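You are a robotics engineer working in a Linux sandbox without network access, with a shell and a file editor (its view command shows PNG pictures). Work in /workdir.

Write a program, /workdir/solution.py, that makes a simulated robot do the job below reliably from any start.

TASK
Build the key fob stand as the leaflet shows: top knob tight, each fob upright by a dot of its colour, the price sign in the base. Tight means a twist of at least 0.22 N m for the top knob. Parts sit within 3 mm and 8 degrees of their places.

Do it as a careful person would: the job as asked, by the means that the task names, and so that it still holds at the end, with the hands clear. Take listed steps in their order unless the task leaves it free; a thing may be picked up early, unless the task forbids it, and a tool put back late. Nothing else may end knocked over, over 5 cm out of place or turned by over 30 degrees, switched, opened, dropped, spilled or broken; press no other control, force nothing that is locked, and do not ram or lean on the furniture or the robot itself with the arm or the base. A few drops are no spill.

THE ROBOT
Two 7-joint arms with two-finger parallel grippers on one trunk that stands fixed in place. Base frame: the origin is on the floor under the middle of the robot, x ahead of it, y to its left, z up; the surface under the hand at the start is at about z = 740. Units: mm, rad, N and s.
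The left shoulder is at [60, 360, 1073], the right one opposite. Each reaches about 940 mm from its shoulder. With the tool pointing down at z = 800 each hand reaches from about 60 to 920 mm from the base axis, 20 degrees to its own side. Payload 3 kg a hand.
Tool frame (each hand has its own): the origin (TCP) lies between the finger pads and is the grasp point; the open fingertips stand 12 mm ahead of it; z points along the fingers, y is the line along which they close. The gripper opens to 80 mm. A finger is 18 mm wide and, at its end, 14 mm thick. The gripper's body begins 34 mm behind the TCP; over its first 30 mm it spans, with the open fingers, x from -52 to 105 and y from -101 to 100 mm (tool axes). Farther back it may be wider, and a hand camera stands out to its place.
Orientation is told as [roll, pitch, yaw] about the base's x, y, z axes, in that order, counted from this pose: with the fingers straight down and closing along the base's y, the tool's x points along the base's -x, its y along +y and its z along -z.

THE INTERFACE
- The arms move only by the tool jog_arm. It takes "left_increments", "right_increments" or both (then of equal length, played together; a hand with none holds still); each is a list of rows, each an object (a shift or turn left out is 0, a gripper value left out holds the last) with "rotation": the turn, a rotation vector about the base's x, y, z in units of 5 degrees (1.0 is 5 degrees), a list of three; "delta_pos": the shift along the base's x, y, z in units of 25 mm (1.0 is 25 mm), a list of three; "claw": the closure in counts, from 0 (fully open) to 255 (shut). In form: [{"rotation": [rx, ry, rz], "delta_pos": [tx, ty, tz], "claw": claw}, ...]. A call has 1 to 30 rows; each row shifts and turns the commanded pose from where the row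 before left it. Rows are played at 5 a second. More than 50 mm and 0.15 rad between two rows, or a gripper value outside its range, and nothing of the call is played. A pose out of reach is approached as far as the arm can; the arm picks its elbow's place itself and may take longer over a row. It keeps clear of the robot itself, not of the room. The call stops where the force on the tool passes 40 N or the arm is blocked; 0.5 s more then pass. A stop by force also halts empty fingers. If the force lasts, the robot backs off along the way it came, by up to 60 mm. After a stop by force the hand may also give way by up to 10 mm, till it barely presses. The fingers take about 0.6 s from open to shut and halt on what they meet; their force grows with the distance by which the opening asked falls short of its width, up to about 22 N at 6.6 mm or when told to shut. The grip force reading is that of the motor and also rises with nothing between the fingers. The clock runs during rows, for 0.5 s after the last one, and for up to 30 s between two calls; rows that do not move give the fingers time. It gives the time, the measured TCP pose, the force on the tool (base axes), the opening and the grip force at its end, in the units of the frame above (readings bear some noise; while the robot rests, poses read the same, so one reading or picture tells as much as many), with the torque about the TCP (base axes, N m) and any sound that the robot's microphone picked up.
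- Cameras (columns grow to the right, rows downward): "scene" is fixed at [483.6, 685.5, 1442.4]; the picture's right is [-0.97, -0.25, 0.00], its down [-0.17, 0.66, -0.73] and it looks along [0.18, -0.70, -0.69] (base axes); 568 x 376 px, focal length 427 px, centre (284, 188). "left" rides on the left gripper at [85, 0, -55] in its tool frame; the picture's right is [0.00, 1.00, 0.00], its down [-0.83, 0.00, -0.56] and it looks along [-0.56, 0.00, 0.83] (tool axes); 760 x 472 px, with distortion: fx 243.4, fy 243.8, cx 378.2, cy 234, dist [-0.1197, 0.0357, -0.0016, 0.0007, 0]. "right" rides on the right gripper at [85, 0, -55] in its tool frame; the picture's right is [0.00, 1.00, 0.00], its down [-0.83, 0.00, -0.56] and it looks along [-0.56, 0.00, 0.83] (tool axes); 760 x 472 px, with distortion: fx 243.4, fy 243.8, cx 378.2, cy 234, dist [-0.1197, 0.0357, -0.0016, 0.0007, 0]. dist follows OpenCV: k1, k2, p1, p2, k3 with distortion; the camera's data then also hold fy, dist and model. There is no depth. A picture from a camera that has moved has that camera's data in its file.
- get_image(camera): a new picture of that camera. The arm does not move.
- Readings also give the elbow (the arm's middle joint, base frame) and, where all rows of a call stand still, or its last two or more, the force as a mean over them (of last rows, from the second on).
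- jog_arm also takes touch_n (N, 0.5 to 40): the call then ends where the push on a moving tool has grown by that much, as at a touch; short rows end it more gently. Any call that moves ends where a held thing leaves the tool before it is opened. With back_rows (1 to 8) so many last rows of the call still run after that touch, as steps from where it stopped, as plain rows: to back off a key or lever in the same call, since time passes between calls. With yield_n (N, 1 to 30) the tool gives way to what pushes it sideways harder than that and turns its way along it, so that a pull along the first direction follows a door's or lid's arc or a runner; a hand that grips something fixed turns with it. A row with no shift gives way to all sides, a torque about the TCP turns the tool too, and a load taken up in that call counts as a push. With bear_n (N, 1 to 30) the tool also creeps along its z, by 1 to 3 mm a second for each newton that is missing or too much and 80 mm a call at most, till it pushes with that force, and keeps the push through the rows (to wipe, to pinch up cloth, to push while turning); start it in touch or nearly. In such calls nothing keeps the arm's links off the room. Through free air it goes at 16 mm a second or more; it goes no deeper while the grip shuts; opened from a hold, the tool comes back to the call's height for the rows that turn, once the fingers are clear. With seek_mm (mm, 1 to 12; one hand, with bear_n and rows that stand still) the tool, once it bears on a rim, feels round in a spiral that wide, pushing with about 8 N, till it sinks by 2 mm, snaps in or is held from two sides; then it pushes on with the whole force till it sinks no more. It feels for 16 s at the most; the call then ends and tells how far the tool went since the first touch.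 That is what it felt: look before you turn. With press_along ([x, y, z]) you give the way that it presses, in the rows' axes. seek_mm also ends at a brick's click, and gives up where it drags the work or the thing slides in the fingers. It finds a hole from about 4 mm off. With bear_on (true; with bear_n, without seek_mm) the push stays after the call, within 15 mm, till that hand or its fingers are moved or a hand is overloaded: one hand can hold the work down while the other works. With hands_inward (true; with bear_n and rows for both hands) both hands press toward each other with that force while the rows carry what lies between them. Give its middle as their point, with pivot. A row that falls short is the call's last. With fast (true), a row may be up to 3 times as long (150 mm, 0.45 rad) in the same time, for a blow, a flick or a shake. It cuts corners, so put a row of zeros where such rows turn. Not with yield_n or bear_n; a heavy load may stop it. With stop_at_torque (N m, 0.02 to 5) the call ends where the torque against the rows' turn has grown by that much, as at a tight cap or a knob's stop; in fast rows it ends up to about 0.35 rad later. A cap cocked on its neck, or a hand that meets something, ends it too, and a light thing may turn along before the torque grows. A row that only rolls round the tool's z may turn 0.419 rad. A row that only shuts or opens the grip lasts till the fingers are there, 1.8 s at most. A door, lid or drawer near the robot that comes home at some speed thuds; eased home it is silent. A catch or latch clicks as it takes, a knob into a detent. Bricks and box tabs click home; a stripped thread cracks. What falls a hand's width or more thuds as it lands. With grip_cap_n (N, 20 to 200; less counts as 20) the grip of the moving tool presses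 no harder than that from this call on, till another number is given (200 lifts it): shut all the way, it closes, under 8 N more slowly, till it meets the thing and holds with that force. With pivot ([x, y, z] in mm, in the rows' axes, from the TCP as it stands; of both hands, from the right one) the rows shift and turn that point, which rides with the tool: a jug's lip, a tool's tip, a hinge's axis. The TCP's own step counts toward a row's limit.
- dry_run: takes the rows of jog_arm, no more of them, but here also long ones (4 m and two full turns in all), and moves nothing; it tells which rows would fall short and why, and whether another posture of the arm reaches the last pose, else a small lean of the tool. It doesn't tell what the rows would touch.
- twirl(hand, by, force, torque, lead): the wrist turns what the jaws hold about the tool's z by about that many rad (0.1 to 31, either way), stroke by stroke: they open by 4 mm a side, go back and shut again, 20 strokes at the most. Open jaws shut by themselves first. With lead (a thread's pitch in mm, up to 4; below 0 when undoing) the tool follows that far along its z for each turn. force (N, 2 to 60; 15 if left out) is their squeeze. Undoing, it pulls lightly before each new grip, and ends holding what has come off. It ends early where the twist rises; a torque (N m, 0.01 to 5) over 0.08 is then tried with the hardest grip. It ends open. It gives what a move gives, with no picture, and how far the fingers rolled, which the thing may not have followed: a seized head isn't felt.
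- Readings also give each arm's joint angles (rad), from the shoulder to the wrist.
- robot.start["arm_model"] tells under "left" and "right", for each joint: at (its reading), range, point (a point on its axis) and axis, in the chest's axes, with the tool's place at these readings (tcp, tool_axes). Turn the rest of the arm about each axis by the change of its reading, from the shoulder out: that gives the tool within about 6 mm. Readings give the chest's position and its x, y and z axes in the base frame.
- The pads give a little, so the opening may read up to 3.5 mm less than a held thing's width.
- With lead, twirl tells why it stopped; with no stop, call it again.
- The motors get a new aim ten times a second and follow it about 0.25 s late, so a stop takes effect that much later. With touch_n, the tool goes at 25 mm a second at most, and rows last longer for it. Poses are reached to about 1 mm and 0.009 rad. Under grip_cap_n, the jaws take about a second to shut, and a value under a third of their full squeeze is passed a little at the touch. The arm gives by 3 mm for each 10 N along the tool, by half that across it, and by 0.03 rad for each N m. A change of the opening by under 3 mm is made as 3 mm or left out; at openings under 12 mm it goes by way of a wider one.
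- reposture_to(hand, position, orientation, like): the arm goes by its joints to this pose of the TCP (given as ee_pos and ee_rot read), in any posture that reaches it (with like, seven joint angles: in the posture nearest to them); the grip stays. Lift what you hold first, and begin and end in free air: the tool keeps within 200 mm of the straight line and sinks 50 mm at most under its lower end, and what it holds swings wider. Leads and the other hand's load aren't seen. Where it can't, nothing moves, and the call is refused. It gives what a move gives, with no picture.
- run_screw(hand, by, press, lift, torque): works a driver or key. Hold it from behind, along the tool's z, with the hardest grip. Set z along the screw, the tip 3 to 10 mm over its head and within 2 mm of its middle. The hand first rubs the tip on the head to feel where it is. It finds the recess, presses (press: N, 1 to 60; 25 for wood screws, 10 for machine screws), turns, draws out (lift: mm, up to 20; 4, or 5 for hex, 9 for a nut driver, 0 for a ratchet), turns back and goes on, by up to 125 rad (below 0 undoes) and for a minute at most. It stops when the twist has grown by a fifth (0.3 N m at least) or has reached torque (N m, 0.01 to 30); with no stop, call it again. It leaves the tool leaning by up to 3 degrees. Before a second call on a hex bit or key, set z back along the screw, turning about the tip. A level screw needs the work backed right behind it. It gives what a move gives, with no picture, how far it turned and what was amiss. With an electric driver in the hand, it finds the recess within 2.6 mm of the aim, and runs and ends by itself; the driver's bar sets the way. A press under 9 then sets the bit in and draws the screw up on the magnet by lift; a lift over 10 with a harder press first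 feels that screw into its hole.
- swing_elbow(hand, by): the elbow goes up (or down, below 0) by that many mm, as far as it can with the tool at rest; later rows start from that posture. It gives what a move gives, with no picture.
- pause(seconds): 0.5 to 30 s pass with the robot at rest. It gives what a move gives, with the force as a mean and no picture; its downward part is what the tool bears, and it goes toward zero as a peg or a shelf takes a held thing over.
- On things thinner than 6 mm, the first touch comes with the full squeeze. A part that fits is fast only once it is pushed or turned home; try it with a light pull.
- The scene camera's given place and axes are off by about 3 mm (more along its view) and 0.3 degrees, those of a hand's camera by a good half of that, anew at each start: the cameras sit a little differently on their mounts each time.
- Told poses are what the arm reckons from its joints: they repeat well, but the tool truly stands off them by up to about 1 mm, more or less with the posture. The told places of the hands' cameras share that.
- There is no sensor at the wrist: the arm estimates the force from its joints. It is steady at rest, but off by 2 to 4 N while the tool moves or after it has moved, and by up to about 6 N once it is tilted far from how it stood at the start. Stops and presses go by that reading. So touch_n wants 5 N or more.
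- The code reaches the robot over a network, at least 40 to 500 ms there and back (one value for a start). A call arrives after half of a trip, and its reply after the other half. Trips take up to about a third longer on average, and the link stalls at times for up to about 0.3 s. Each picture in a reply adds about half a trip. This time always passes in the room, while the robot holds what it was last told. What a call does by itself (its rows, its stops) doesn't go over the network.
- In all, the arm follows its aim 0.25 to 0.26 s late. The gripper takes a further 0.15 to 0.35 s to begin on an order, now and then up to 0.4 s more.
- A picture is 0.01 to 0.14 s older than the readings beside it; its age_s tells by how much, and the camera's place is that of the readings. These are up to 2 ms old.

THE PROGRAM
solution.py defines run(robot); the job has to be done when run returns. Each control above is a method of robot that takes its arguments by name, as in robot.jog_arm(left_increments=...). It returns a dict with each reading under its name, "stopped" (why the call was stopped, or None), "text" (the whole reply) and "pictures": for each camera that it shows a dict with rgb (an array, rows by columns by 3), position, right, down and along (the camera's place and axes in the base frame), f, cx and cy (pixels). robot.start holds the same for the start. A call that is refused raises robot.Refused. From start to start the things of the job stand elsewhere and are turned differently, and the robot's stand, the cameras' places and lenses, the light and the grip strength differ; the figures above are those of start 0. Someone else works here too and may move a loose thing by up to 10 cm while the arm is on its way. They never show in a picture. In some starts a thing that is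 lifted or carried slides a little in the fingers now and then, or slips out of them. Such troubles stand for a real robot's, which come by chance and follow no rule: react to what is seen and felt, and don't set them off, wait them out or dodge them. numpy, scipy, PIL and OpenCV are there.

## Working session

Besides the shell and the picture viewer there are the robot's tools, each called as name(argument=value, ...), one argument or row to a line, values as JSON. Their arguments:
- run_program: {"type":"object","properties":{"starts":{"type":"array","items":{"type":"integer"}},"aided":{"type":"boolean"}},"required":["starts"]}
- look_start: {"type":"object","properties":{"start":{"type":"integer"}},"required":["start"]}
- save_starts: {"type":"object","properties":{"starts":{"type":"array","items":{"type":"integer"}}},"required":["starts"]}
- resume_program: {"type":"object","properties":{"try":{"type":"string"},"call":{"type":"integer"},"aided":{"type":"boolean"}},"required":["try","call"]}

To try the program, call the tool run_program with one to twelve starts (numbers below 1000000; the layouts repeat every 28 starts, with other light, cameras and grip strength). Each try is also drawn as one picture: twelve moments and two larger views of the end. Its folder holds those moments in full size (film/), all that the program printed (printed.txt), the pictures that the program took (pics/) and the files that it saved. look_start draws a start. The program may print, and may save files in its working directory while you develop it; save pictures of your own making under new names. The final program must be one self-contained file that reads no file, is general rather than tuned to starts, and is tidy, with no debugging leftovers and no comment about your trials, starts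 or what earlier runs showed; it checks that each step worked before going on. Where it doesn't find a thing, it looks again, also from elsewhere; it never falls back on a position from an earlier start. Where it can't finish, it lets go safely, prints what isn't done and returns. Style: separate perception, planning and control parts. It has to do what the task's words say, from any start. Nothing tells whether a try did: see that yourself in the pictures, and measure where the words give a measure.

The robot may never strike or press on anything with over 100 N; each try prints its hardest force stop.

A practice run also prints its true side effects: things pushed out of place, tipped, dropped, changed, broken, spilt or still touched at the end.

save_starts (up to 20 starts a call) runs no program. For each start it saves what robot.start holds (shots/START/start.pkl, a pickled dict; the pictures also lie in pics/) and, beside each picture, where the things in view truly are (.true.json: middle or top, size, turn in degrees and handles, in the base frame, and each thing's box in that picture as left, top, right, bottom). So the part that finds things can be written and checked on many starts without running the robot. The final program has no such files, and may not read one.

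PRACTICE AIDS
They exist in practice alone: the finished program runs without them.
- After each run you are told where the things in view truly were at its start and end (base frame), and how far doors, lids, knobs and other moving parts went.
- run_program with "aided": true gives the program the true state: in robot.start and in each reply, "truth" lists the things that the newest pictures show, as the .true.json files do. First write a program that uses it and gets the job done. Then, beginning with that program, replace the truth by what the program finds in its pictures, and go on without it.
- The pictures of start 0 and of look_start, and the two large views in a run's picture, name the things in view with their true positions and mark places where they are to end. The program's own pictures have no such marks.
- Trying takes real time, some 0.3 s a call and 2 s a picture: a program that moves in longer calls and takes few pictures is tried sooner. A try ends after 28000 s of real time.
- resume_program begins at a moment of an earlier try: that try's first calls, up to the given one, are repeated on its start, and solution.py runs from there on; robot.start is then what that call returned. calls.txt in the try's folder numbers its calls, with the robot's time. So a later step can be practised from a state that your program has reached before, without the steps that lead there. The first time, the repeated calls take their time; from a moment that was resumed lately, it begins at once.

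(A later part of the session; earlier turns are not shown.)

run_program(
  starts=[248,249,250,251,252,253,254,255,256,257,258,259],
)

```text
start 248: the program ran to its end; ended at 1270 s after 511 calls; force stops 0; side effects: none; picture: runs/071_start248/film.png
truly, at the start (base frame, mm): stand base middle [776.0, 188.0, 847.0], turned -87.0 degrees; short sleeve middle [625.0, 301.0, 750.0], turned -37.0 degrees; long sleeve middle [828.0, 301.0, 767.0], turned -92.0 degrees; orange sleeve middle [612.0, 229.0, 762.0], turned 55.0 degrees; large tier middle [791.0, 462.0, 755.0], turned -62.0 degrees; small tier middle [875.0, 33.0, 755.0], turned -76.0 degrees; red key fob middle [651.0, 6.0, 778.0], turned -86.0 degrees; blue key fob middle [655.0, -56.0, 778.0], turned -86.0 degrees; red key fob middle [691.0, 8.0, 778.0], turned -86.0 degrees; blue key fob middle [695.0, -54.0, 778.0], turned -86.0 degrees; red key fob middle [731.0, 11.0, 778.0], turned -86.0 degrees; blue key fob middle [735.0, -51.0, 778.0], turned -86.0 degrees; red key fob middle [771.0, 14.0, 778.0], turned -86.0 degrees; blue key fob middle [775.0, -48.0, 778.0], turned -86.0 degrees; green key fob middle [659.0, -118.0, 778.0], turned -86.0 degrees; green key fob middle [699.0, -115.0, 778.0], turned -86.0 degrees
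truly, at the end (base frame, mm): stand base middle [715.0, 177.0, 847.0], turned 2.0 degrees; long sleeve middle [715.0, 207.0, 841.0], turned 2.0 degrees; orange sleeve middle [715.0, 207.0, 920.0], turned 145.0 degrees; large tier middle [715.0, 207.0, 799.0], turned 2.0 degrees; small tier middle [715.0, 207.0, 883.0], turned 92.0 degrees; red key fob middle [639.0, 205.0, 822.0], turned -88.0 degrees; blue key fob middle [662.0, 152.0, 822.0], turned -44.0 degrees; red key fob middle [717.0, 131.0, 822.0], turned 2.0 degrees; blue key fob middle [766.0, 263.0, 822.0], turned 137.0 degrees; red key fob middle [791.0, 210.0, 822.0], turned 92.0 degrees; blue key fob middle [770.0, 156.0, 822.0], turned 47.0 degrees; red key fob middle [712.0, 283.0, 822.0], turned -179.0 degrees; blue key fob middle [659.0, 259.0, 822.0], turned -133.0 degrees; green key fob middle [755.0, 208.0, 906.0], turned 92.0 degrees; green key fob middle [713.0, 247.0, 906.0], turned -178.0 degrees; green key fob middle [715.0, 167.0, 906.0], turned 2.0 degrees
The key fob stand is built.

start 249: the program ran to its end; ended at 1598 s after 630 calls; force stops 0; side effects: none; picture: runs/071_start249/film.png
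truly, at the start (base frame, mm): stand base middle [712.0, 231.0, 847.0], turned -85.0 degrees; short sleeve middle [591.0, 75.0, 750.0], turned 131.0 degrees; long sleeve middle [481.0, 492.0, 767.0], turned -134.0 degrees; orange sleeve middle [543.0, 253.0, 762.0], turned -167.0 degrees; large tier middle [765.0, 480.0, 755.0], turned 76.0 degrees; small tier middle [793.0, 11.0, 755.0], turned -46.0 degrees; red key fob middle [561.0, -50.0, 778.0], turned -83.0 degrees; blue key fob middle [569.0, -112.0, 778.0], turned -83.0 degrees; red key fob middle [601.0, -45.0, 778.0], turned -83.0 degrees; blue key fob middle [608.0, -107.0, 778.0], turned -83.0 degrees; red key fob middle [640.0, -40.0, 778.0], turned -83.0 degrees; blue key fob middle [648.0, -102.0, 778.0], turned -83.0 degrees; red key fob middle [680.0, -35.0, 778.0], turned -83.0 degrees; blue key fob middle [688.0, -97.0, 778.0], turned -83.0 degrees; green key fob middle [577.0, -173.0, 778.0], turned -83.0 degrees; green key fob middle [616.0, -168.0, 778.0], turned -83.0 degrees
truly, at the end (base frame, mm): stand base middle [637.0, 152.0, 847.0], turned 36.0 degrees; long sleeve middle [619.0, 177.0, 841.0], turned -10.0 degrees; orange sleeve middle [619.0, 176.0, 920.0], turned -37.0 degrees; large tier middle [619.0, 177.0, 799.0], turned -144.0 degrees; small tier middle [619.0, 177.0, 883.0], turned 36.0 degrees; red key fob middle [558.0, 131.0, 822.0], turned -54.0 degrees; blue key fob middle [608.0, 102.0, 822.0], turned -9.0 degrees; red key fob middle [664.0, 115.0, 822.0], turned -144.0 degrees; blue key fob middle [631.0, 251.0, 822.0], turned -9.0 degrees; red key fob middle [574.0, 238.0, 822.0], turned 36.0 degrees; blue key fob middle [694.0, 165.0, 822.0], turned -99.0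 degrees; red key fob middle [680.0, 221.0, 822.0], turned 126.0 degrees; blue key fob middle [544.0, 188.0, 822.0], turned -99.0 degrees; green key fob middle [587.0, 153.0, 906.0], turned -54.0 degrees; green key fob middle [651.0, 201.0, 906.0], turned 126.0 degrees; green key fob middle [642.0, 145.0, 906.0], turned 36.0 degrees
Trying again, as the blue fob has slipped from the fingers.
Trying again, as the green fob has slipped from the fingers.
Trying again, as the sign has slipped from the fingers.
The key fob stand is built.

start 250: the program ran to its end; ended at 1147 s after 530 calls; force stops 0; side effects: none; picture: runs/071_start250/film.png
truly, at the start (base frame, mm): stand base middle [783.0, -149.0, 847.0], turned -107.0 degrees; short sleeve middle [625.0, -117.0, 750.0], turned 84.0 degrees; long sleeve middle [612.0, -207.0, 767.0], turned 72.0 degrees; orange sleeve middle [716.0, 71.0, 762.0], turned 57.0 degrees; large tier middle [882.0, 98.0, 755.0], turned 75.0 degrees; small tier middle [806.0, -350.0, 755.0], turned -80.0 degrees; red key fob middle [586.0, -316.0, 778.0], turned -103.0 degrees; blue key fob middle [572.0, -376.0, 778.0], turned -103.0 degrees; red key fob middle [625.0, -325.0, 778.0], turned -103.0 degrees; blue key fob middle [612.0, -385.0, 778.0], turned -103.0 degrees; red key fob middle [664.0, -333.0, 778.0], turned -103.0 degrees; blue key fob middle [651.0, -394.0, 778.0], turned -103.0 degrees; red key fob middle [703.0, -342.0, 778.0], turned -103.0 degrees; blue key fob middle [690.0, -403.0, 778.0], turned -103.0 degrees; green key fob middle [559.0, -437.0, 778.0], turned -103.0 degrees; green key fob middle [598.0, -446.0, 778.0], turned -103.0 degrees
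truly, at the end (base frame, mm): stand base middle [775.0, -124.0, 847.0], turned 22.0 degrees; long sleeve middle [764.0, -96.0, 841.0], turned -161.0 degrees; orange sleeve middle [763.0, -95.0, 920.0], turned -176.0 degrees; large tier middle [764.0, -96.0, 799.0], turned -158.0 degrees; small tier middle [764.0, -96.0, 883.0], turned 21.0 degrees; red key fob middle [834.0, -67.0, 822.0], turned 112.0 degrees; blue key fob middle [735.0, -166.0, 822.0], turned -23.0 degrees; red key fob middle [792.0, -167.0, 822.0], turned -158.0 degrees; blue key fob middle [794.0, -26.0, 822.0], turned -23.0 degrees; red key fob middle [693.0, -124.0, 822.0], turned 112.0 degrees; blue key fob middle [694.0, -66.0, 822.0], turned 66.0 degrees; red key fob middle [735.0, -25.0, 822.0], turned 22.0 degrees; blue key fob middle [834.0, -126.0, 822.0], turned -113.0 degrees; green key fob middle [801.0, -81.0, 906.0], turned 111.0 degrees; green key fob middle [778.0, -133.0, 906.0], turned -159.0 degrees; green key fob middle [727.0, -110.0, 906.0], turned 111.0 degrees
Trying again, as the holder is not where it was.
The key fob stand is built.

start 251: the program ran to its end; ended at 1193 s after 487 calls; force stops 0; side effects: none; picture: runs/071_start251/film.png
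truly, at the start (base frame, mm): stand base middle [690.0, -60.0, 847.0], turned -82.0 degrees; short sleeve middle [598.0, 263.0, 750.0], turned 107.0 degrees; long sleeve middle [581.0, -181.0, 767.0], turned -87.0 degrees; orange sleeve middle [604.0, 133.0, 762.0], turned 128.0 degrees; large tier middle [802.0, 217.0, 755.0], turned -67.0 degrees; small tier middle [759.0, -264.0, 755.0], turned -113.0 degrees; red key fob middle [526.0, -236.0, 778.0], turned -101.0 degrees; blue key fob middle [515.0, -297.0, 778.0], turned -101.0 degrees; red key fob middle [566.0, -244.0, 778.0], turned -101.0 degrees; blue key fob middle [554.0, -305.0, 778.0], turned -101.0 degrees; red key fob middle [605.0, -251.0, 778.0], turned -101.0 degrees; blue key fob middle [594.0, -312.0, 778.0], turned -101.0 degrees; red key fob middle [644.0, -258.0, 778.0], turned -101.0 degrees; blue key fob middle [633.0, -319.0, 778.0], turned -101.0 degrees; green key fob middle [504.0, -358.0, 778.0], turned -101.0 degrees; green key fob middle [543.0, -365.0, 778.0], turned -101.0 degrees
truly, at the end (base frame, mm): stand base middle [688.0, -45.0, 847.0], turned -114.0 degrees; long sleeve middle [716.0, -57.0, 841.0], turned -110.0 degrees; orange sleeve middle [716.0, -58.0, 920.0], turned 89.0 degrees; large tier middle [716.0, -57.0, 799.0], turned -114.0 degrees; small tier middle [716.0, -58.0, 883.0], turned -114.0 degrees; red key fob middle [747.0, 13.0, 822.0], turned 157.0 degrees; blue key fob middle [744.0, -128.0, 822.0], turned 22.0 degrees; red key fob middle [647.0, -27.0, 822.0], turned -113.0 degrees; blue key fob middle [787.0, -30.0, 822.0], turned -69.0 degrees; red key fob middle [685.0, -127.0, 822.0], turned 156.0 degrees; blue key fob middle [645.0,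 -85.0, 822.0], turned 111.0 degrees; red key fob middle [786.0, -88.0, 822.0], turned -114.0 degrees; blue key fob middle [688.0, 13.0, 822.0], turned 22.0 degrees; green key fob middle [753.0, -74.0, 906.0], turned 66.0 degrees; green key fob middle [733.0, -22.0, 906.0], turned -24.0 degrees; green key fob middle [679.0, -42.0, 906.0], turned 66.0 degrees
The key fob stand is built.

start 252: the program ran to its end; ended at 1068 s after 505 calls; force stops 0; side effects: none; picture: runs/071_start252/film.png
truly, at the start (base frame, mm): stand base middle [710.0, -51.0, 847.0], turned -104.0 degrees; short sleeve middle [552.0, -41.0, 750.0], turned -76.0 degrees; long sleeve middle [588.0, 247.0, 767.0], turned -62.0 degrees; orange sleeve middle [688.0, 358.0, 762.0], turned -148.0 degrees; large tier middle [770.0, 176.0, 755.0], turned -16.0 degrees; small tier middle [770.0, -241.0, 755.0], turned -121.0 degrees; red key fob middle [528.0, -184.0, 778.0], turned -104.0 degrees; blue key fob middle [514.0, -244.0, 778.0], turned -104.0 degrees; red key fob middle [567.0, -194.0, 778.0], turned -104.0 degrees; blue key fob middle [552.0, -254.0, 778.0], turned -104.0 degrees; red key fob middle [606.0, -203.0, 778.0], turned -104.0 degrees; blue key fob middle [591.0, -263.0, 778.0], turned -104.0 degrees; red key fob middle [645.0, -213.0, 778.0], turned -104.0 degrees; blue key fob middle [630.0, -273.0, 778.0], turned -104.0 degrees; green key fob middle [499.0, -305.0, 778.0], turned -104.0 degrees; green key fob middle [538.0, -314.0, 778.0], turned -104.0 degrees
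truly, at the end (base frame, mm): stand base middle [714.0, -30.0, 847.0], turned -104.0 degrees; long sleeve middle [743.0, -37.0, 841.0], turned -61.0 degrees; orange sleeve middle [743.0, -37.0, 920.0], turned -178.0 degrees; large tier middle [743.0, -38.0, 799.0], turned -14.0 degrees; small tier middle [743.0, -37.0, 883.0], turned -105.0 degrees; red key fob middle [762.0, 36.0, 822.0], turned 166.0 degrees; blue key fob middle [783.0, -103.0, 822.0], turned 31.0 degrees; red key fob middle [724.0, -111.0, 822.0], turned 166.0 degrees; blue key fob middle [678.0, -77.0, 822.0], turned -59.0 degrees; red key fob middle [670.0, -19.0, 822.0], turned 76.0 degrees; blue key fob middle [809.0, 1.0, 822.0], turned -59.0 degrees; red key fob middle [817.0, -56.0, 822.0], turned -104.0 degrees; blue key fob middle [704.0, 28.0, 822.0], turned 31.0 degrees; green key fob middle [782.0, -48.0, 906.0], turned 76.0 degrees; green key fob middle [753.0, 1.0, 906.0], turned 165.0 degrees; green key fob middle [705.0, -28.0, 906.0], turned 75.0 degrees
The key fob stand is built.

start 253: the program ran to its end; ended at 1065 s after 500 calls; force stops 0; side effects: none; picture: runs/071_start253/film.png
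truly, at the start (base frame, mm): stand base middle [718.0, 57.0, 847.0], turned -85.0 degrees; short sleeve middle [518.0, 119.0, 750.0], turned -52.0 degrees; long sleeve middle [507.0, 262.0, 767.0], turned -116.0 degrees; orange sleeve middle [574.0, 364.0, 762.0], turned 0.0 degrees; large tier middle [734.0, 283.0, 755.0], turned 105.0 degrees; small tier middle [776.0, -113.0, 755.0], turned -68.0 degrees; red key fob middle [564.0, -150.0, 778.0], turned -82.0 degrees; blue key fob middle [573.0, -212.0, 778.0], turned -82.0 degrees; red key fob middle [604.0, -145.0, 778.0], turned -82.0 degrees; blue key fob middle [612.0, -206.0, 778.0], turned -82.0 degrees; red key fob middle [643.0, -139.0, 778.0], turned -82.0 degrees; blue key fob middle [652.0, -200.0, 778.0], turned -82.0 degrees; red key fob middle [683.0, -133.0, 778.0], turned -82.0 degrees; blue key fob middle [692.0, -195.0, 778.0], turned -82.0 degrees; green key fob middle [581.0, -273.0, 778.0], turned -82.0 degrees; green key fob middle [621.0, -267.0, 778.0], turned -82.0 degrees
truly, at the end (base frame, mm): stand base middle [668.0, 32.0, 847.0], turned 35.0 degrees; long sleeve middle [650.0, 57.0, 841.0], turned 8.0 degrees; orange sleeve middle [650.0, 57.0, 920.0], turned 124.0 degrees; large tier middle [650.0, 57.0, 799.0], turned -145.0 degrees; small tier middle [650.0, 57.0, 883.0], turned 35.0 degrees; red key fob middle [588.0, 14.0, 822.0], turned -55.0 degrees; blue key fob middle [637.0, -18.0, 822.0], turned -10.0 degrees; red key fob middle [713.0, 101.0, 822.0], turned -55.0 degrees; blue key fob middle [664.0, 132.0, 822.0], turned -10.0 degrees; red key fob middle [694.0, -6.0, 822.0], turned -145.0 degrees; blue key fob middle [725.0, 43.0, 822.0], turned -100.0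 degrees; red key fob middle [606.0, 119.0, 822.0], turned 35.0 degrees; blue key fob middle [575.0, 70.0, 822.0], turned 80.0 degrees; green key fob middle [673.0, 24.0, 906.0], turned 35.0 degrees; green key fob middle [617.0, 34.0, 906.0], turned 125.0 degrees; green key fob middle [627.0, 90.0, 906.0], turned 35.0 degrees
The key fob stand is built.

start 254: the program ran to its end; ended at 1157 s after 519 calls; force stops 0; side effects: none; picture: runs/071_start254/film.png
truly, at the start (base frame, mm): stand base middle [709.0, 96.0, 847.0], turned -101.0 degrees; short sleeve middle [623.0, 316.0, 750.0], turned -36.0 degrees; long sleeve middle [665.0, 433.0, 767.0], turned -40.0 degrees; orange sleeve middle [536.0, 102.0, 762.0], turned 149.0 degrees; large tier middle [846.0, 415.0, 755.0], turned -121.0 degrees; small tier middle [786.0, -87.0, 755.0], turned -89.0 degrees; red key fob middle [558.0, -79.0, 778.0], turned -94.0 degrees; blue key fob middle [553.0, -141.0, 778.0], turned -94.0 degrees; red key fob middle [598.0, -82.0, 778.0], turned -94.0 degrees; blue key fob middle [593.0, -144.0, 778.0], turned -94.0 degrees; red key fob middle [638.0, -85.0, 778.0], turned -94.0 degrees; blue key fob middle [633.0, -147.0, 778.0], turned -94.0 degrees; red key fob middle [678.0, -89.0, 778.0], turned -94.0 degrees; blue key fob middle [673.0, -150.0, 778.0], turned -94.0 degrees; green key fob middle [548.0, -203.0, 778.0], turned -94.0 degrees; green key fob middle [588.0, -206.0, 778.0], turned -94.0 degrees
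truly, at the end (base frame, mm): stand base middle [675.0, 83.0, 847.0], turned 35.0 degrees; long sleeve middle [657.0, 107.0, 841.0], turned 111.0 degrees; orange sleeve middle [658.0, 107.0, 920.0], turned -71.0 degrees; large tier middle [658.0, 108.0, 799.0], turned 35.0 degrees; small tier middle [658.0, 107.0, 883.0], turned 35.0 degrees; red key fob middle [595.0, 65.0, 822.0], turned -55.0 degrees; blue key fob middle [644.0, 34.0, 822.0], turned -10.0 degrees; red key fob middle [720.0, 151.0, 822.0], turned -55.0 degrees; blue key fob middle [671.0, 183.0, 822.0], turned -10.0 degrees; red key fob middle [701.0, 45.0, 822.0], turned -145.0 degrees; blue key fob middle [732.0, 94.0, 822.0], turned -100.0 degrees; red key fob middle [615.0, 171.0, 822.0], turned 35.0 degrees; blue key fob middle [582.0, 122.0, 822.0], turned 80.0 degrees; green key fob middle [680.0, 74.0, 906.0], turned 35.0 degrees; green key fob middle [635.0, 140.0, 906.0], turned -145.0 degrees; green key fob middle [624.0, 85.0, 906.0], turned -56.0 degrees
Trying again, as the large tier is not where it was.
The key fob stand is built.

start 255: the program ran to its end; ended at 1004 s after 489 calls; force stops 0; side effects: none; picture: runs/071_start255/film.png
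truly, at the start (base frame, mm): stand base middle [674.0, -111.0, 847.0], turned -93.0 degrees; short sleeve middle [698.0, 306.0, 750.0], turned 176.0 degrees; long sleeve middle [508.0, -76.0, 767.0], turned -50.0 degrees; orange sleeve middle [548.0, 163.0, 762.0], turned -111.0 degrees; large tier middle [696.0, 99.0, 755.0], turned -19.0 degrees; small tier middle [776.0, -295.0, 755.0], turned -94.0 degrees; red key fob middle [530.0, -263.0, 778.0], turned -94.0 degrees; blue key fob middle [525.0, -325.0, 778.0], turned -94.0 degrees; red key fob middle [570.0, -266.0, 778.0], turned -94.0 degrees; blue key fob middle [565.0, -328.0, 778.0], turned -94.0 degrees; red key fob middle [610.0, -269.0, 778.0], turned -94.0 degrees; blue key fob middle [605.0, -331.0, 778.0], turned -94.0 degrees; red key fob middle [649.0, -272.0, 778.0], turned -94.0 degrees; blue key fob middle [645.0, -334.0, 778.0], turned -94.0 degrees; green key fob middle [520.0, -387.0, 778.0], turned -94.0 degrees; green key fob middle [560.0, -390.0, 778.0], turned -94.0 degrees
truly, at the end (base frame, mm): stand base middle [677.0, -95.0, 847.0], turned -36.0 degrees; long sleeve middle [695.0, -71.0, 841.0], turned 5.0 degrees; orange sleeve middle [695.0, -71.0, 920.0], turned -57.0 degrees; large tier middle [695.0, -71.0, 799.0], turned 54.0 degrees; small tier middle [695.0, -71.0, 883.0], turned -36.0 degrees; red key fob middle [633.0, -26.0, 822.0], turned -126.0 degrees; blue key fob middle [770.0, -59.0, 822.0], turned 99.0 degrees; red key fob middle [651.0, -133.0, 822.0], turned -36.0 degrees; blue key fob middle [683.0, 5.0, 822.0], turned 9.0 degrees; red key fob middle [757.0, -115.0, 822.0], turned -126.0 degrees; blue key fob middle [707.0, -146.0, 822.0], turned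 -171.0 degrees; red key fob middle [740.0, -9.0, 822.0], turned -36.0 degrees; blue key fob middle [619.0, -83.0, 822.0], turned 99.0 degrees; green key fob middle [662.0, -48.0, 906.0], turned -125.0 degrees; green key fob middle [671.0, -104.0, 906.0], turned 145.0 degrees; green key fob middle [718.0, -38.0, 906.0], turned -36.0 degrees
The key fob stand is built.

start 256: the program ran to its end; ended at 1326 s after 576 calls; force stops 1, the hardest at 40 N; side effects: none; picture: runs/071_start256/film.png
truly, at the start (base frame, mm): stand base middle [745.0, 139.0, 847.0], turned -125.0 degrees; short sleeve middle [607.0, 387.0, 750.0], turned 144.0 degrees; long sleeve middle [622.0, 316.0, 767.0], turned 110.0 degrees; orange sleeve middle [563.0, 71.0, 762.0], turned 125.0 degrees; large tier middle [785.0, 428.0, 755.0], turned 78.0 degrees; small tier middle [838.0, -64.0, 755.0], turned -163.0 degrees; red key fob middle [611.0, -89.0, 778.0], turned -84.0 degrees; blue key fob middle [617.0, -150.0, 778.0], turned -84.0 degrees; red key fob middle [651.0, -85.0, 778.0], turned -84.0 degrees; blue key fob middle [657.0, -146.0, 778.0], turned -84.0 degrees; red key fob middle [691.0, -81.0, 778.0], turned -84.0 degrees; blue key fob middle [697.0, -142.0, 778.0], turned -84.0 degrees; red key fob middle [731.0, -76.0, 778.0], turned -84.0 degrees; blue key fob middle [737.0, -138.0, 778.0], turned -84.0 degrees; green key fob middle [624.0, -212.0, 778.0], turned -84.0 degrees; green key fob middle [664.0, -208.0, 778.0], turned -84.0 degrees
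truly, at the end (base frame, mm): stand base middle [676.0, 84.0, 847.0], turned 19.0 degrees; long sleeve middle [667.0, 112.0, 841.0], turned -116.0 degrees; orange sleeve middle [666.0, 113.0, 920.0], turned -96.0 degrees; large tier middle [667.0, 112.0, 799.0], turned -161.0 degrees; small tier middle [666.0, 112.0, 883.0], turned 20.0 degrees; red key fob middle [739.0, 137.0, 822.0], turned 109.0 degrees; blue key fob middle [735.0, 79.0, 822.0], turned 64.0 degrees; red key fob middle [692.0, 40.0, 822.0], turned 19.0 degrees; blue key fob middle [700.0, 180.0, 822.0], turned -26.0 degrees; red key fob middle [642.0, 184.0, 822.0], turned -161.0 degrees; blue key fob middle [598.0, 146.0, 822.0], turned 64.0 degrees; red key fob middle [594.0, 88.0, 822.0], turned -71.0 degrees; blue key fob middle [633.0, 44.0, 822.0], turned -26.0 degrees; green key fob middle [704.0, 126.0, 906.0], turned 110.0 degrees; green key fob middle [629.0, 98.0, 906.0], turned -70.0 degrees; green key fob middle [653.0, 150.0, 906.0], turned 20.0 degrees
Trying again, as the green fob has slipped from the fingers.
The key fob stand is built.

start 257: the program ran to its end; ended at 1392 s after 570 calls; force stops 0; side effects: none; picture: runs/071_start257/film.png
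truly, at the start (base frame, mm): stand base middle [816.0, -79.0, 847.0], turned -101.0 degrees; short sleeve middle [683.0, -11.0, 750.0], turned -109.0 degrees; long sleeve middle [807.0, 309.0, 767.0], turned -42.0 degrees; orange sleeve middle [655.0, -121.0, 762.0], turned -128.0 degrees; large tier middle [906.0, 130.0, 755.0], turned -170.0 degrees; small tier middle [877.0, -255.0, 755.0], turned -172.0 degrees; red key fob middle [666.0, -230.0, 778.0], turned -99.0 degrees; blue key fob middle [656.0, -291.0, 778.0], turned -99.0 degrees; red key fob middle [705.0, -236.0, 778.0], turned -99.0 degrees; blue key fob middle [695.0, -297.0, 778.0], turned -99.0 degrees; red key fob middle [745.0, -243.0, 778.0], turned -99.0 degrees; blue key fob middle [735.0, -304.0, 778.0], turned -99.0 degrees; red key fob middle [784.0, -249.0, 778.0], turned -99.0 degrees; blue key fob middle [774.0, -310.0, 778.0], turned -99.0 degrees; green key fob middle [646.0, -352.0, 778.0], turned -99.0 degrees; green key fob middle [685.0, -359.0, 778.0], turned -99.0 degrees
truly, at the end (base frame, mm): stand base middle [740.0, -33.0, 847.0], turned -111.0 degrees; long sleeve middle [767.0, -44.0, 841.0], turned -123.0 degrees; orange sleeve middle [768.0, -44.0, 920.0], turned -133.0 degrees; large tier middle [768.0, -44.0, 799.0], turned 159.0 degrees; small tier middle [768.0, -44.0, 883.0], turned 159.0 degrees; red key fob middle [795.0, 27.0, 822.0], turned 159.0 degrees; blue key fob middle [799.0, -113.0, 822.0], turned 24.0 degrees; red key fob middle [741.0, -115.0, 822.0], turned 159.0 degrees; blue key fob middle [698.0, -74.0, 822.0], turned 113.0 degrees; red key fob middle [697.0, -16.0, 822.0], turned 68.0 degrees; blue key fob middle [737.0, 25.0, 822.0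], turned 24.0 degrees; red key fob middle [839.0, -71.0, 822.0], turned 68.0 degrees; blue key fob middle [837.0, -13.0, 822.0], turned 113.0 degrees; green key fob middle [782.0, -6.0, 906.0], turned 159.0 degrees; green key fob middle [730.0, -30.0, 906.0], turned 69.0 degrees; green key fob middle [805.0, -58.0, 906.0], turned -111.0 degrees
Trying again, as the large tier has slipped from the fingers.
The key fob stand is built.

start 258: the program ran to its end; ended at 1097 s after 499 calls; force stops 0; side effects: none; picture: runs/071_start258/film.png
truly, at the start (base frame, mm): stand base middle [759.0, 83.0, 847.0], turned -97.0 degrees; short sleeve middle [657.0, 229.0, 750.0], turned -155.0 degrees; long sleeve middle [914.0, 144.0, 767.0], turned 80.0 degrees; orange sleeve middle [584.0, 25.0, 762.0], turned 164.0 degrees; large tier middle [763.0, 379.0, 755.0], turned -87.0 degrees; small tier middle [842.0, -92.0, 755.0], turned -167.0 degrees; red key fob middle [610.0, -100.0, 778.0], turned -87.0 degrees; blue key fob middle [613.0, -162.0, 778.0], turned -87.0 degrees; red key fob middle [650.0, -98.0, 778.0], turned -87.0 degrees; blue key fob middle [653.0, -160.0, 778.0], turned -87.0 degrees; red key fob middle [690.0, -96.0, 778.0], turned -87.0 degrees; blue key fob middle [693.0, -158.0, 778.0], turned -87.0 degrees; red key fob middle [730.0, -94.0, 778.0], turned -87.0 degrees; blue key fob middle [733.0, -156.0, 778.0], turned -87.0 degrees; green key fob middle [616.0, -224.0, 778.0], turned -87.0 degrees; green key fob middle [656.0, -222.0, 778.0], turned -87.0 degrees
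truly, at the end (base frame, mm): stand base middle [683.0, 69.0, 847.0], turned 9.0 degrees; long sleeve middle [678.0, 98.0, 841.0], turned -152.0 degrees; orange sleeve middle [679.0, 98.0, 920.0], turned -98.0 degrees; large tier middle [679.0, 99.0, 799.0], turned 9.0 degrees; small tier middle [679.0, 99.0, 883.0], turned -82.0 degrees; red key fob middle [604.0, 87.0, 822.0], turned -81.0 degrees; blue key fob middle [633.0, 38.0, 822.0], turned -36.0 degrees; red key fob middle [754.0, 110.0, 822.0], turned -81.0 degrees; blue key fob middle [724.0, 160.0, 822.0], turned 143.0 degrees; red key fob middle [690.0, 23.0, 822.0], turned 8.0 degrees; blue key fob middle [617.0, 144.0, 822.0], turned 54.0 degrees; red key fob middle [668.0, 174.0, 822.0], turned -171.0 degrees; blue key fob middle [740.0, 54.0, 822.0], turned 53.0 degrees; green key fob middle [684.0, 59.0, 906.0], turned 8.0 degrees; green key fob middle [672.0, 138.0, 906.0], turned 8.0 degrees; green key fob middle [718.0, 105.0, 906.0], turned -82.0 degrees
The key fob stand is built.

start 259: the program ran to its end; ended at 1081 s after 496 calls; force stops 0; side effects: none; picture: runs/071_start259/film.png
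truly, at the start (base frame, mm): stand base middle [677.0, 181.0, 847.0], turned -64.0 degrees; short sleeve middle [527.0, 73.0, 750.0], turned 137.0 degrees; long sleeve middle [506.0, 318.0, 767.0], turned -113.0 degrees; orange sleeve middle [430.0, 385.0, 762.0], turned -177.0 degrees; large tier middle [656.0, 476.0, 755.0], turned -106.0 degrees; small tier middle [843.0, 7.0, 755.0], turned -6.0 degrees; red key fob middle [587.0, -61.0, 778.0], turned -75.0 degrees; blue key fob middle [603.0, -121.0, 778.0], turned -75.0 degrees; red key fob middle [626.0, -51.0, 778.0], turned -75.0 degrees; blue key fob middle [641.0, -111.0, 778.0], turned -75.0 degrees; red key fob middle [664.0, -41.0, 778.0], turned -75.0 degrees; blue key fob middle [680.0, -101.0, 778.0], turned -75.0 degrees; red key fob middle [703.0, -31.0, 778.0], turned -75.0 degrees; blue key fob middle [719.0, -91.0, 778.0], turned -75.0 degrees; green key fob middle [619.0, -181.0, 778.0], turned -75.0 degrees; green key fob middle [657.0, -171.0, 778.0], turned -75.0 degrees
truly, at the end (base frame, mm): stand base middle [594.0, 141.0, 847.0], turned -65.0 degrees; long sleeve middle [621.0, 153.0, 841.0], turned -125.0 degrees; orange sleeve middle [621.0, 154.0, 920.0], turned 178.0 degrees; large tier middle [621.0, 154.0, 799.0], turned -65.0 degrees; small tier middle [621.0, 154.0, 883.0], turned 25.0 degrees; red key fob middle [589.0, 223.0, 822.0], turned -155.0 degrees; blue key fob middle [648.0, 225.0, 822.0], turned 160.0 degrees; red key fob middle [552.0, 122.0, 822.0], turned 115.0 degrees; blue key fob middle [549.0, 180.0, 822.0], turned 70.0 degrees; red key fob middle [690.0, 186.0, 822.0], turned 115.0 degrees; blue key fob middle [692.0, 127.0, 822.0], turned 70.0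 degrees; red key fob middle [653.0, 84.0, 822.0], turned 24.0 degrees; blue key fob middle [594.0, 82.0, 822.0], turned -21.0 degrees; green key fob middle [657.0, 170.0, 906.0], turned 115.0 degrees; green key fob middle [604.0, 191.0, 906.0], turned -155.0 degrees; green key fob middle [585.0, 138.0, 906.0], turned -65.0 degrees
The key fob stand is built.
```

```bash
cd /workdir && python3 dev/endgrid.py end071a 071_start248,715,207 071_start249,619,177 071_start250,764,-96 071_start251,716,-57
python3 dev/endgrid.py end071b 071_start252,743,-37 071_start253,650,57 071_start254,658,107 071_start255,695,-71
python3 dev/endgrid.py end071c 071_start256,667,112 071_start257,768,-44 071_start258,679,99 071_start259,621,154
cmp solution.py tmp/final_070.py && cmp solution.py runs/071_start259/solution.py && echo "same file"
echo "slips:"; grep -c slipped runs/07[01]_start*/printed.txt | grep -v ":0"; cat runs/07[01]_start*/printed.txt | grep -c slipped
grep -n -i "start [0-9]\|trial\|earlier run\|debug\|TODO\|truth\|pickle" solution.py; grep -n "print(" solution.py
```

```text
same file
slips:
runs/070_start238/printed.txt:3
runs/070_start239/printed.txt:1
runs/070_start240/printed.txt:2
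runs/070_start243/printed.txt:3
runs/070_start245/printed.txt:1
runs/071_start249/printed.txt:3
runs/071_start256/printed.txt:1
runs/071_start257/printed.txt:1
15
767:        """The poses near this point that explain most, found by trial from many attitudes."""
782:            trials = np.array([poses] + [jolted(poses, size, 3 * size) for _ in range(240 // count)])
783:            best = self.scores(trials.reshape(-1, 4, 4))[0].reshape(-1, count).argmax(0)
784:            poses = trials[best, np.arange(count)]
804:        trial = replace(self.part, pose=pose, riders=[])
805:        pose, support = fit(trial, self.views, self.others, spread, shift(*trial.middle))
806:        score, whole = self.scores((pose @ shift(z=trial.height / 2))[None])
1019:        trial, floor, host = replace(part, pose=pose), TABLE_Z, None
1021:            depth = Scene([other]).cast(trial.middle, -UP[None])[0][0]
1022:            if other.symmetry and not other.flat and depth < 40 and trial.middle[2] - depth > floor:
1023:                floor, host = trial.middle[2] - depth, other
1024:        height = trial.surface(4)[:, 2].min() - floor
1025:        on_post = length((trial.middle - self.base.middle)[:2]) < 8
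2059:                print(f"Trying again, as {setback}.")
2476:                print(f"On the way out, {setback}.")
2484:        print(f"Stopped, as {setback}.")
2488:    print("Not done: " + ", ".join(undone) + "." if undone else "The key fob stand is built.")
```

View /workdir/tmp/end071a.png

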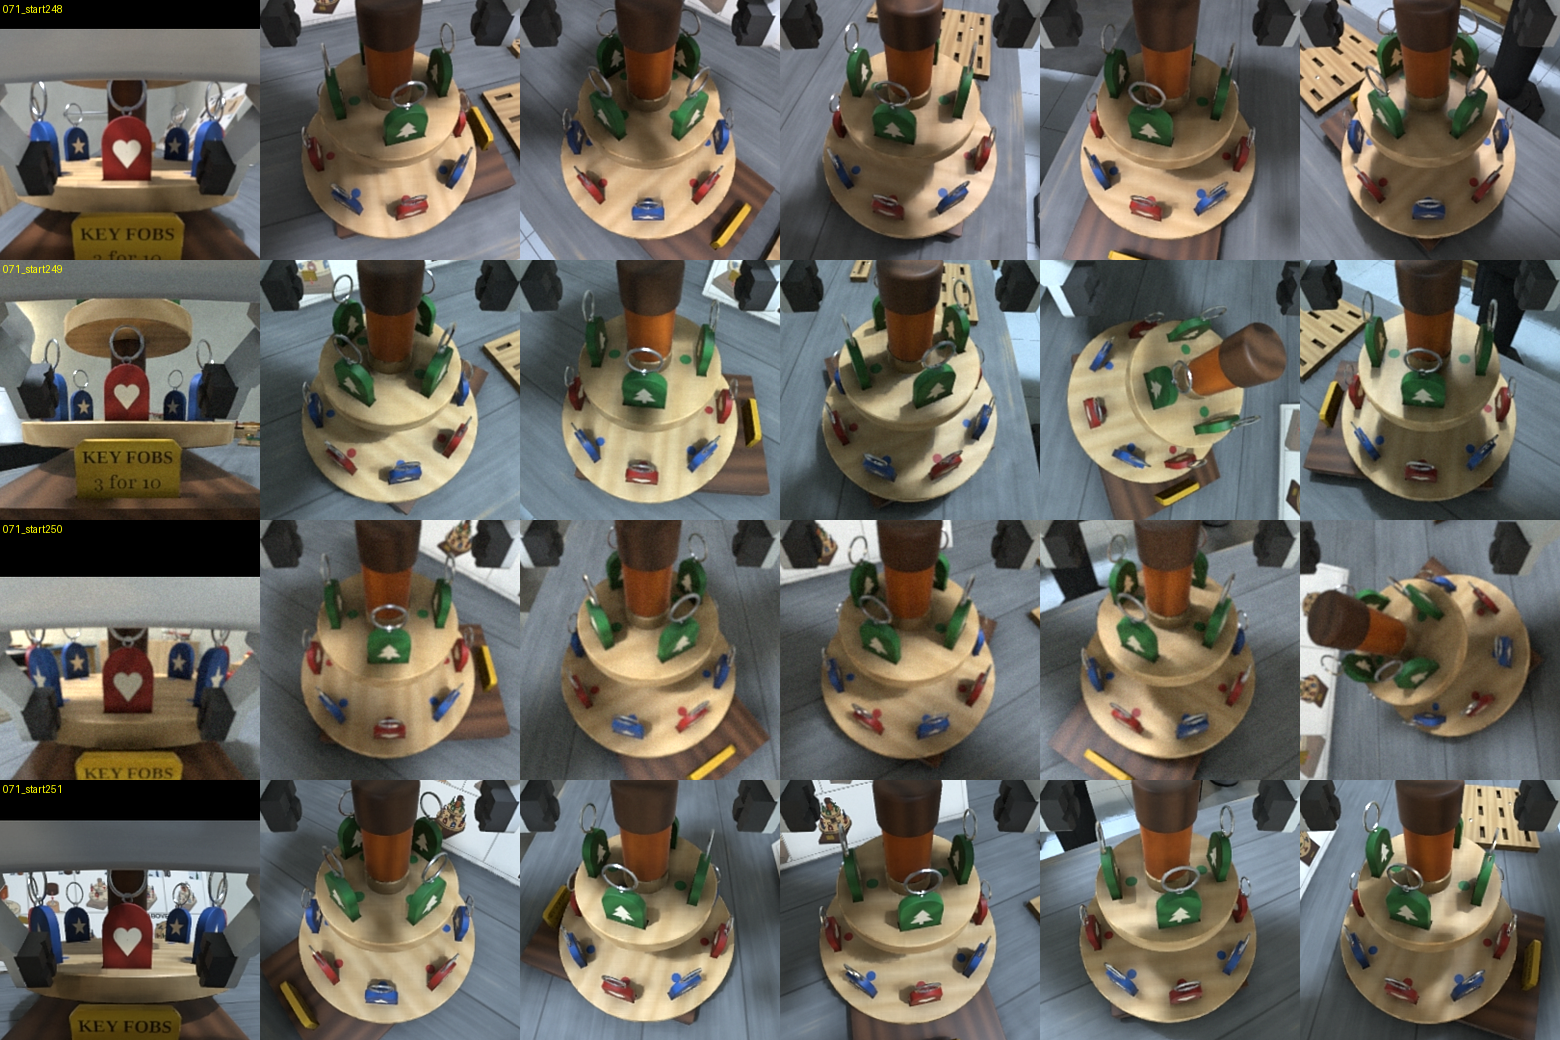

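View /workdir/tmp/end071b.png

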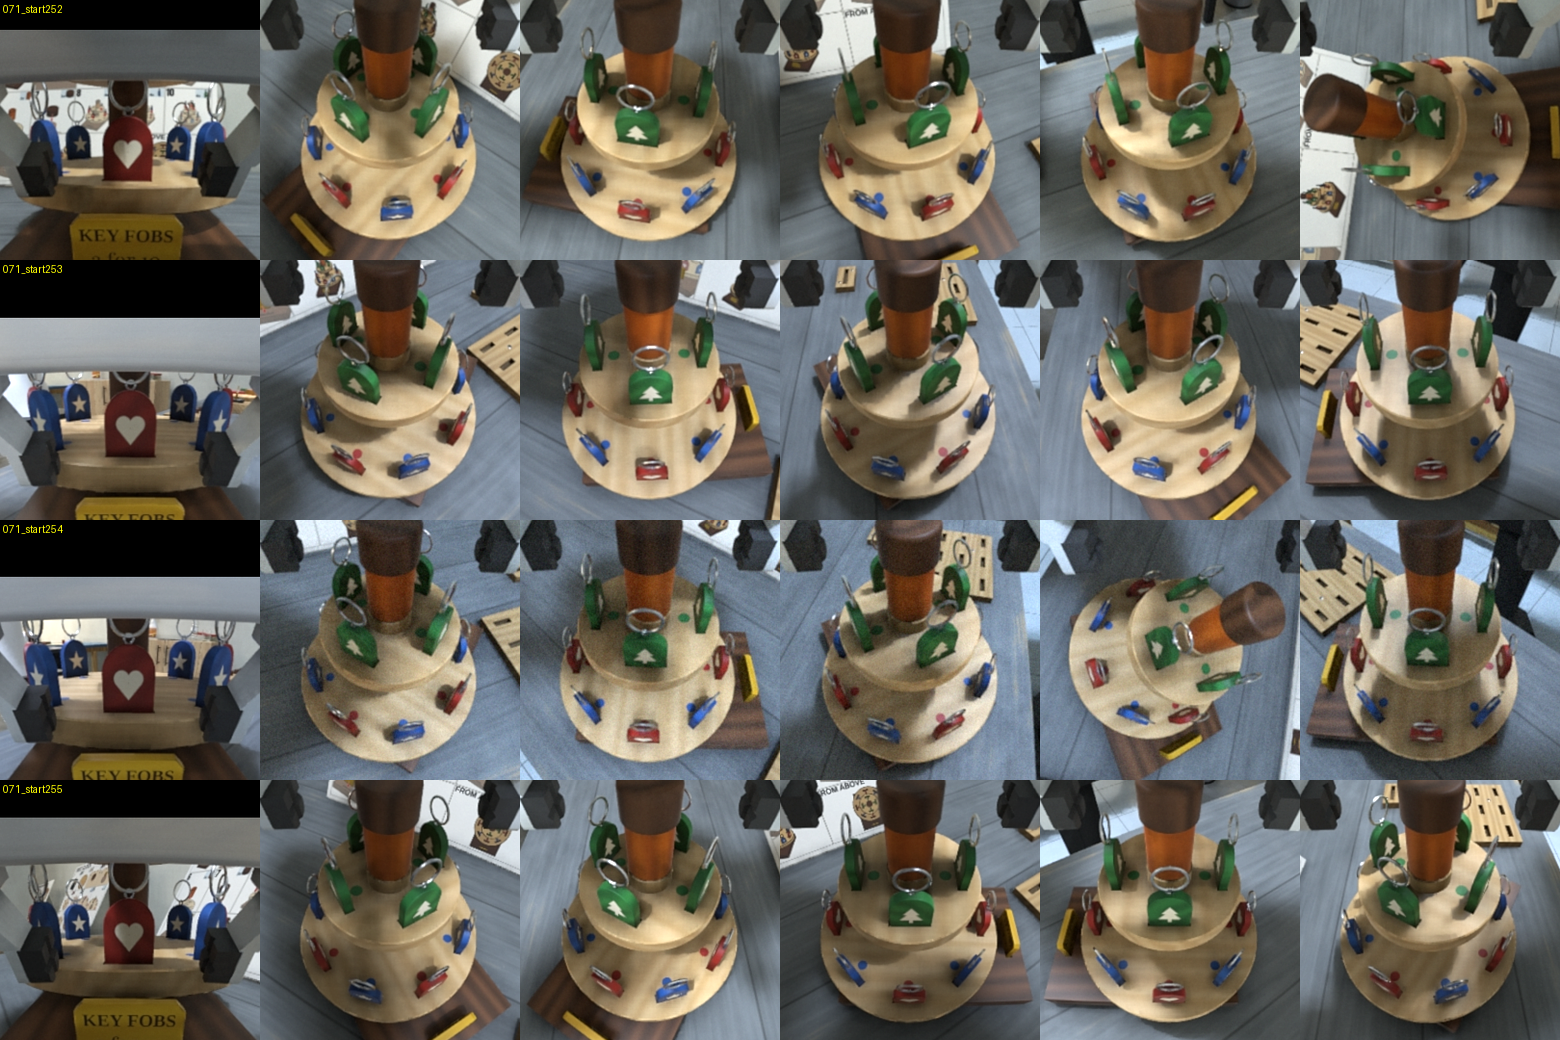

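View /workdir/tmp/end071c.png

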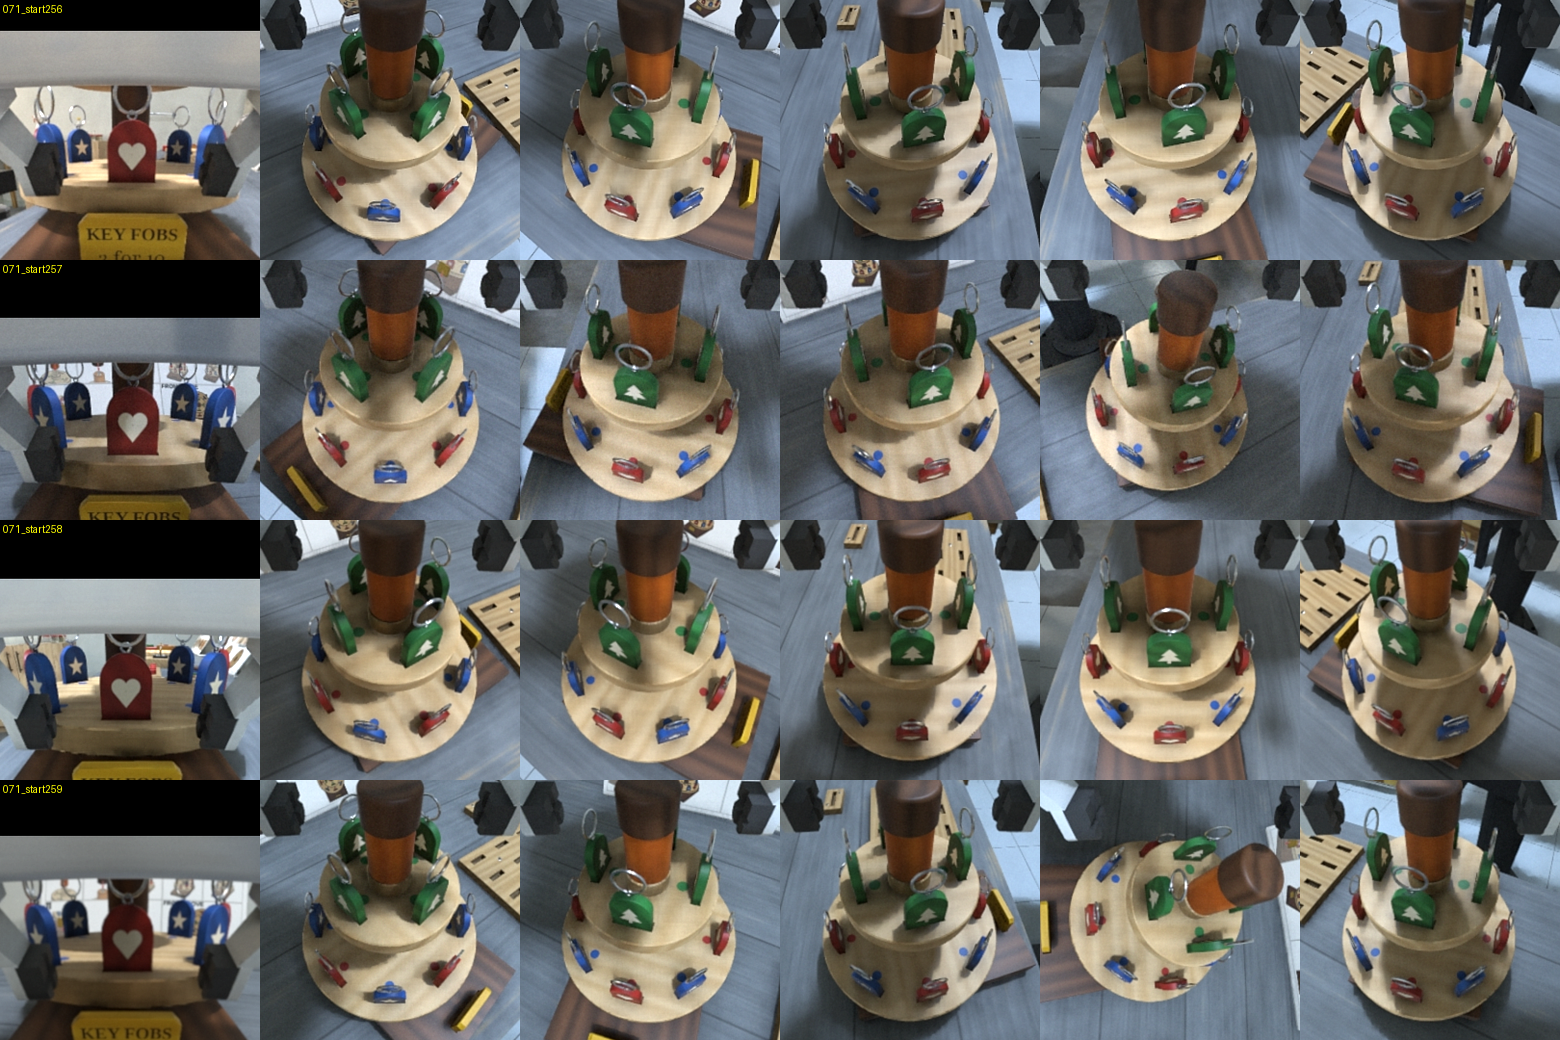

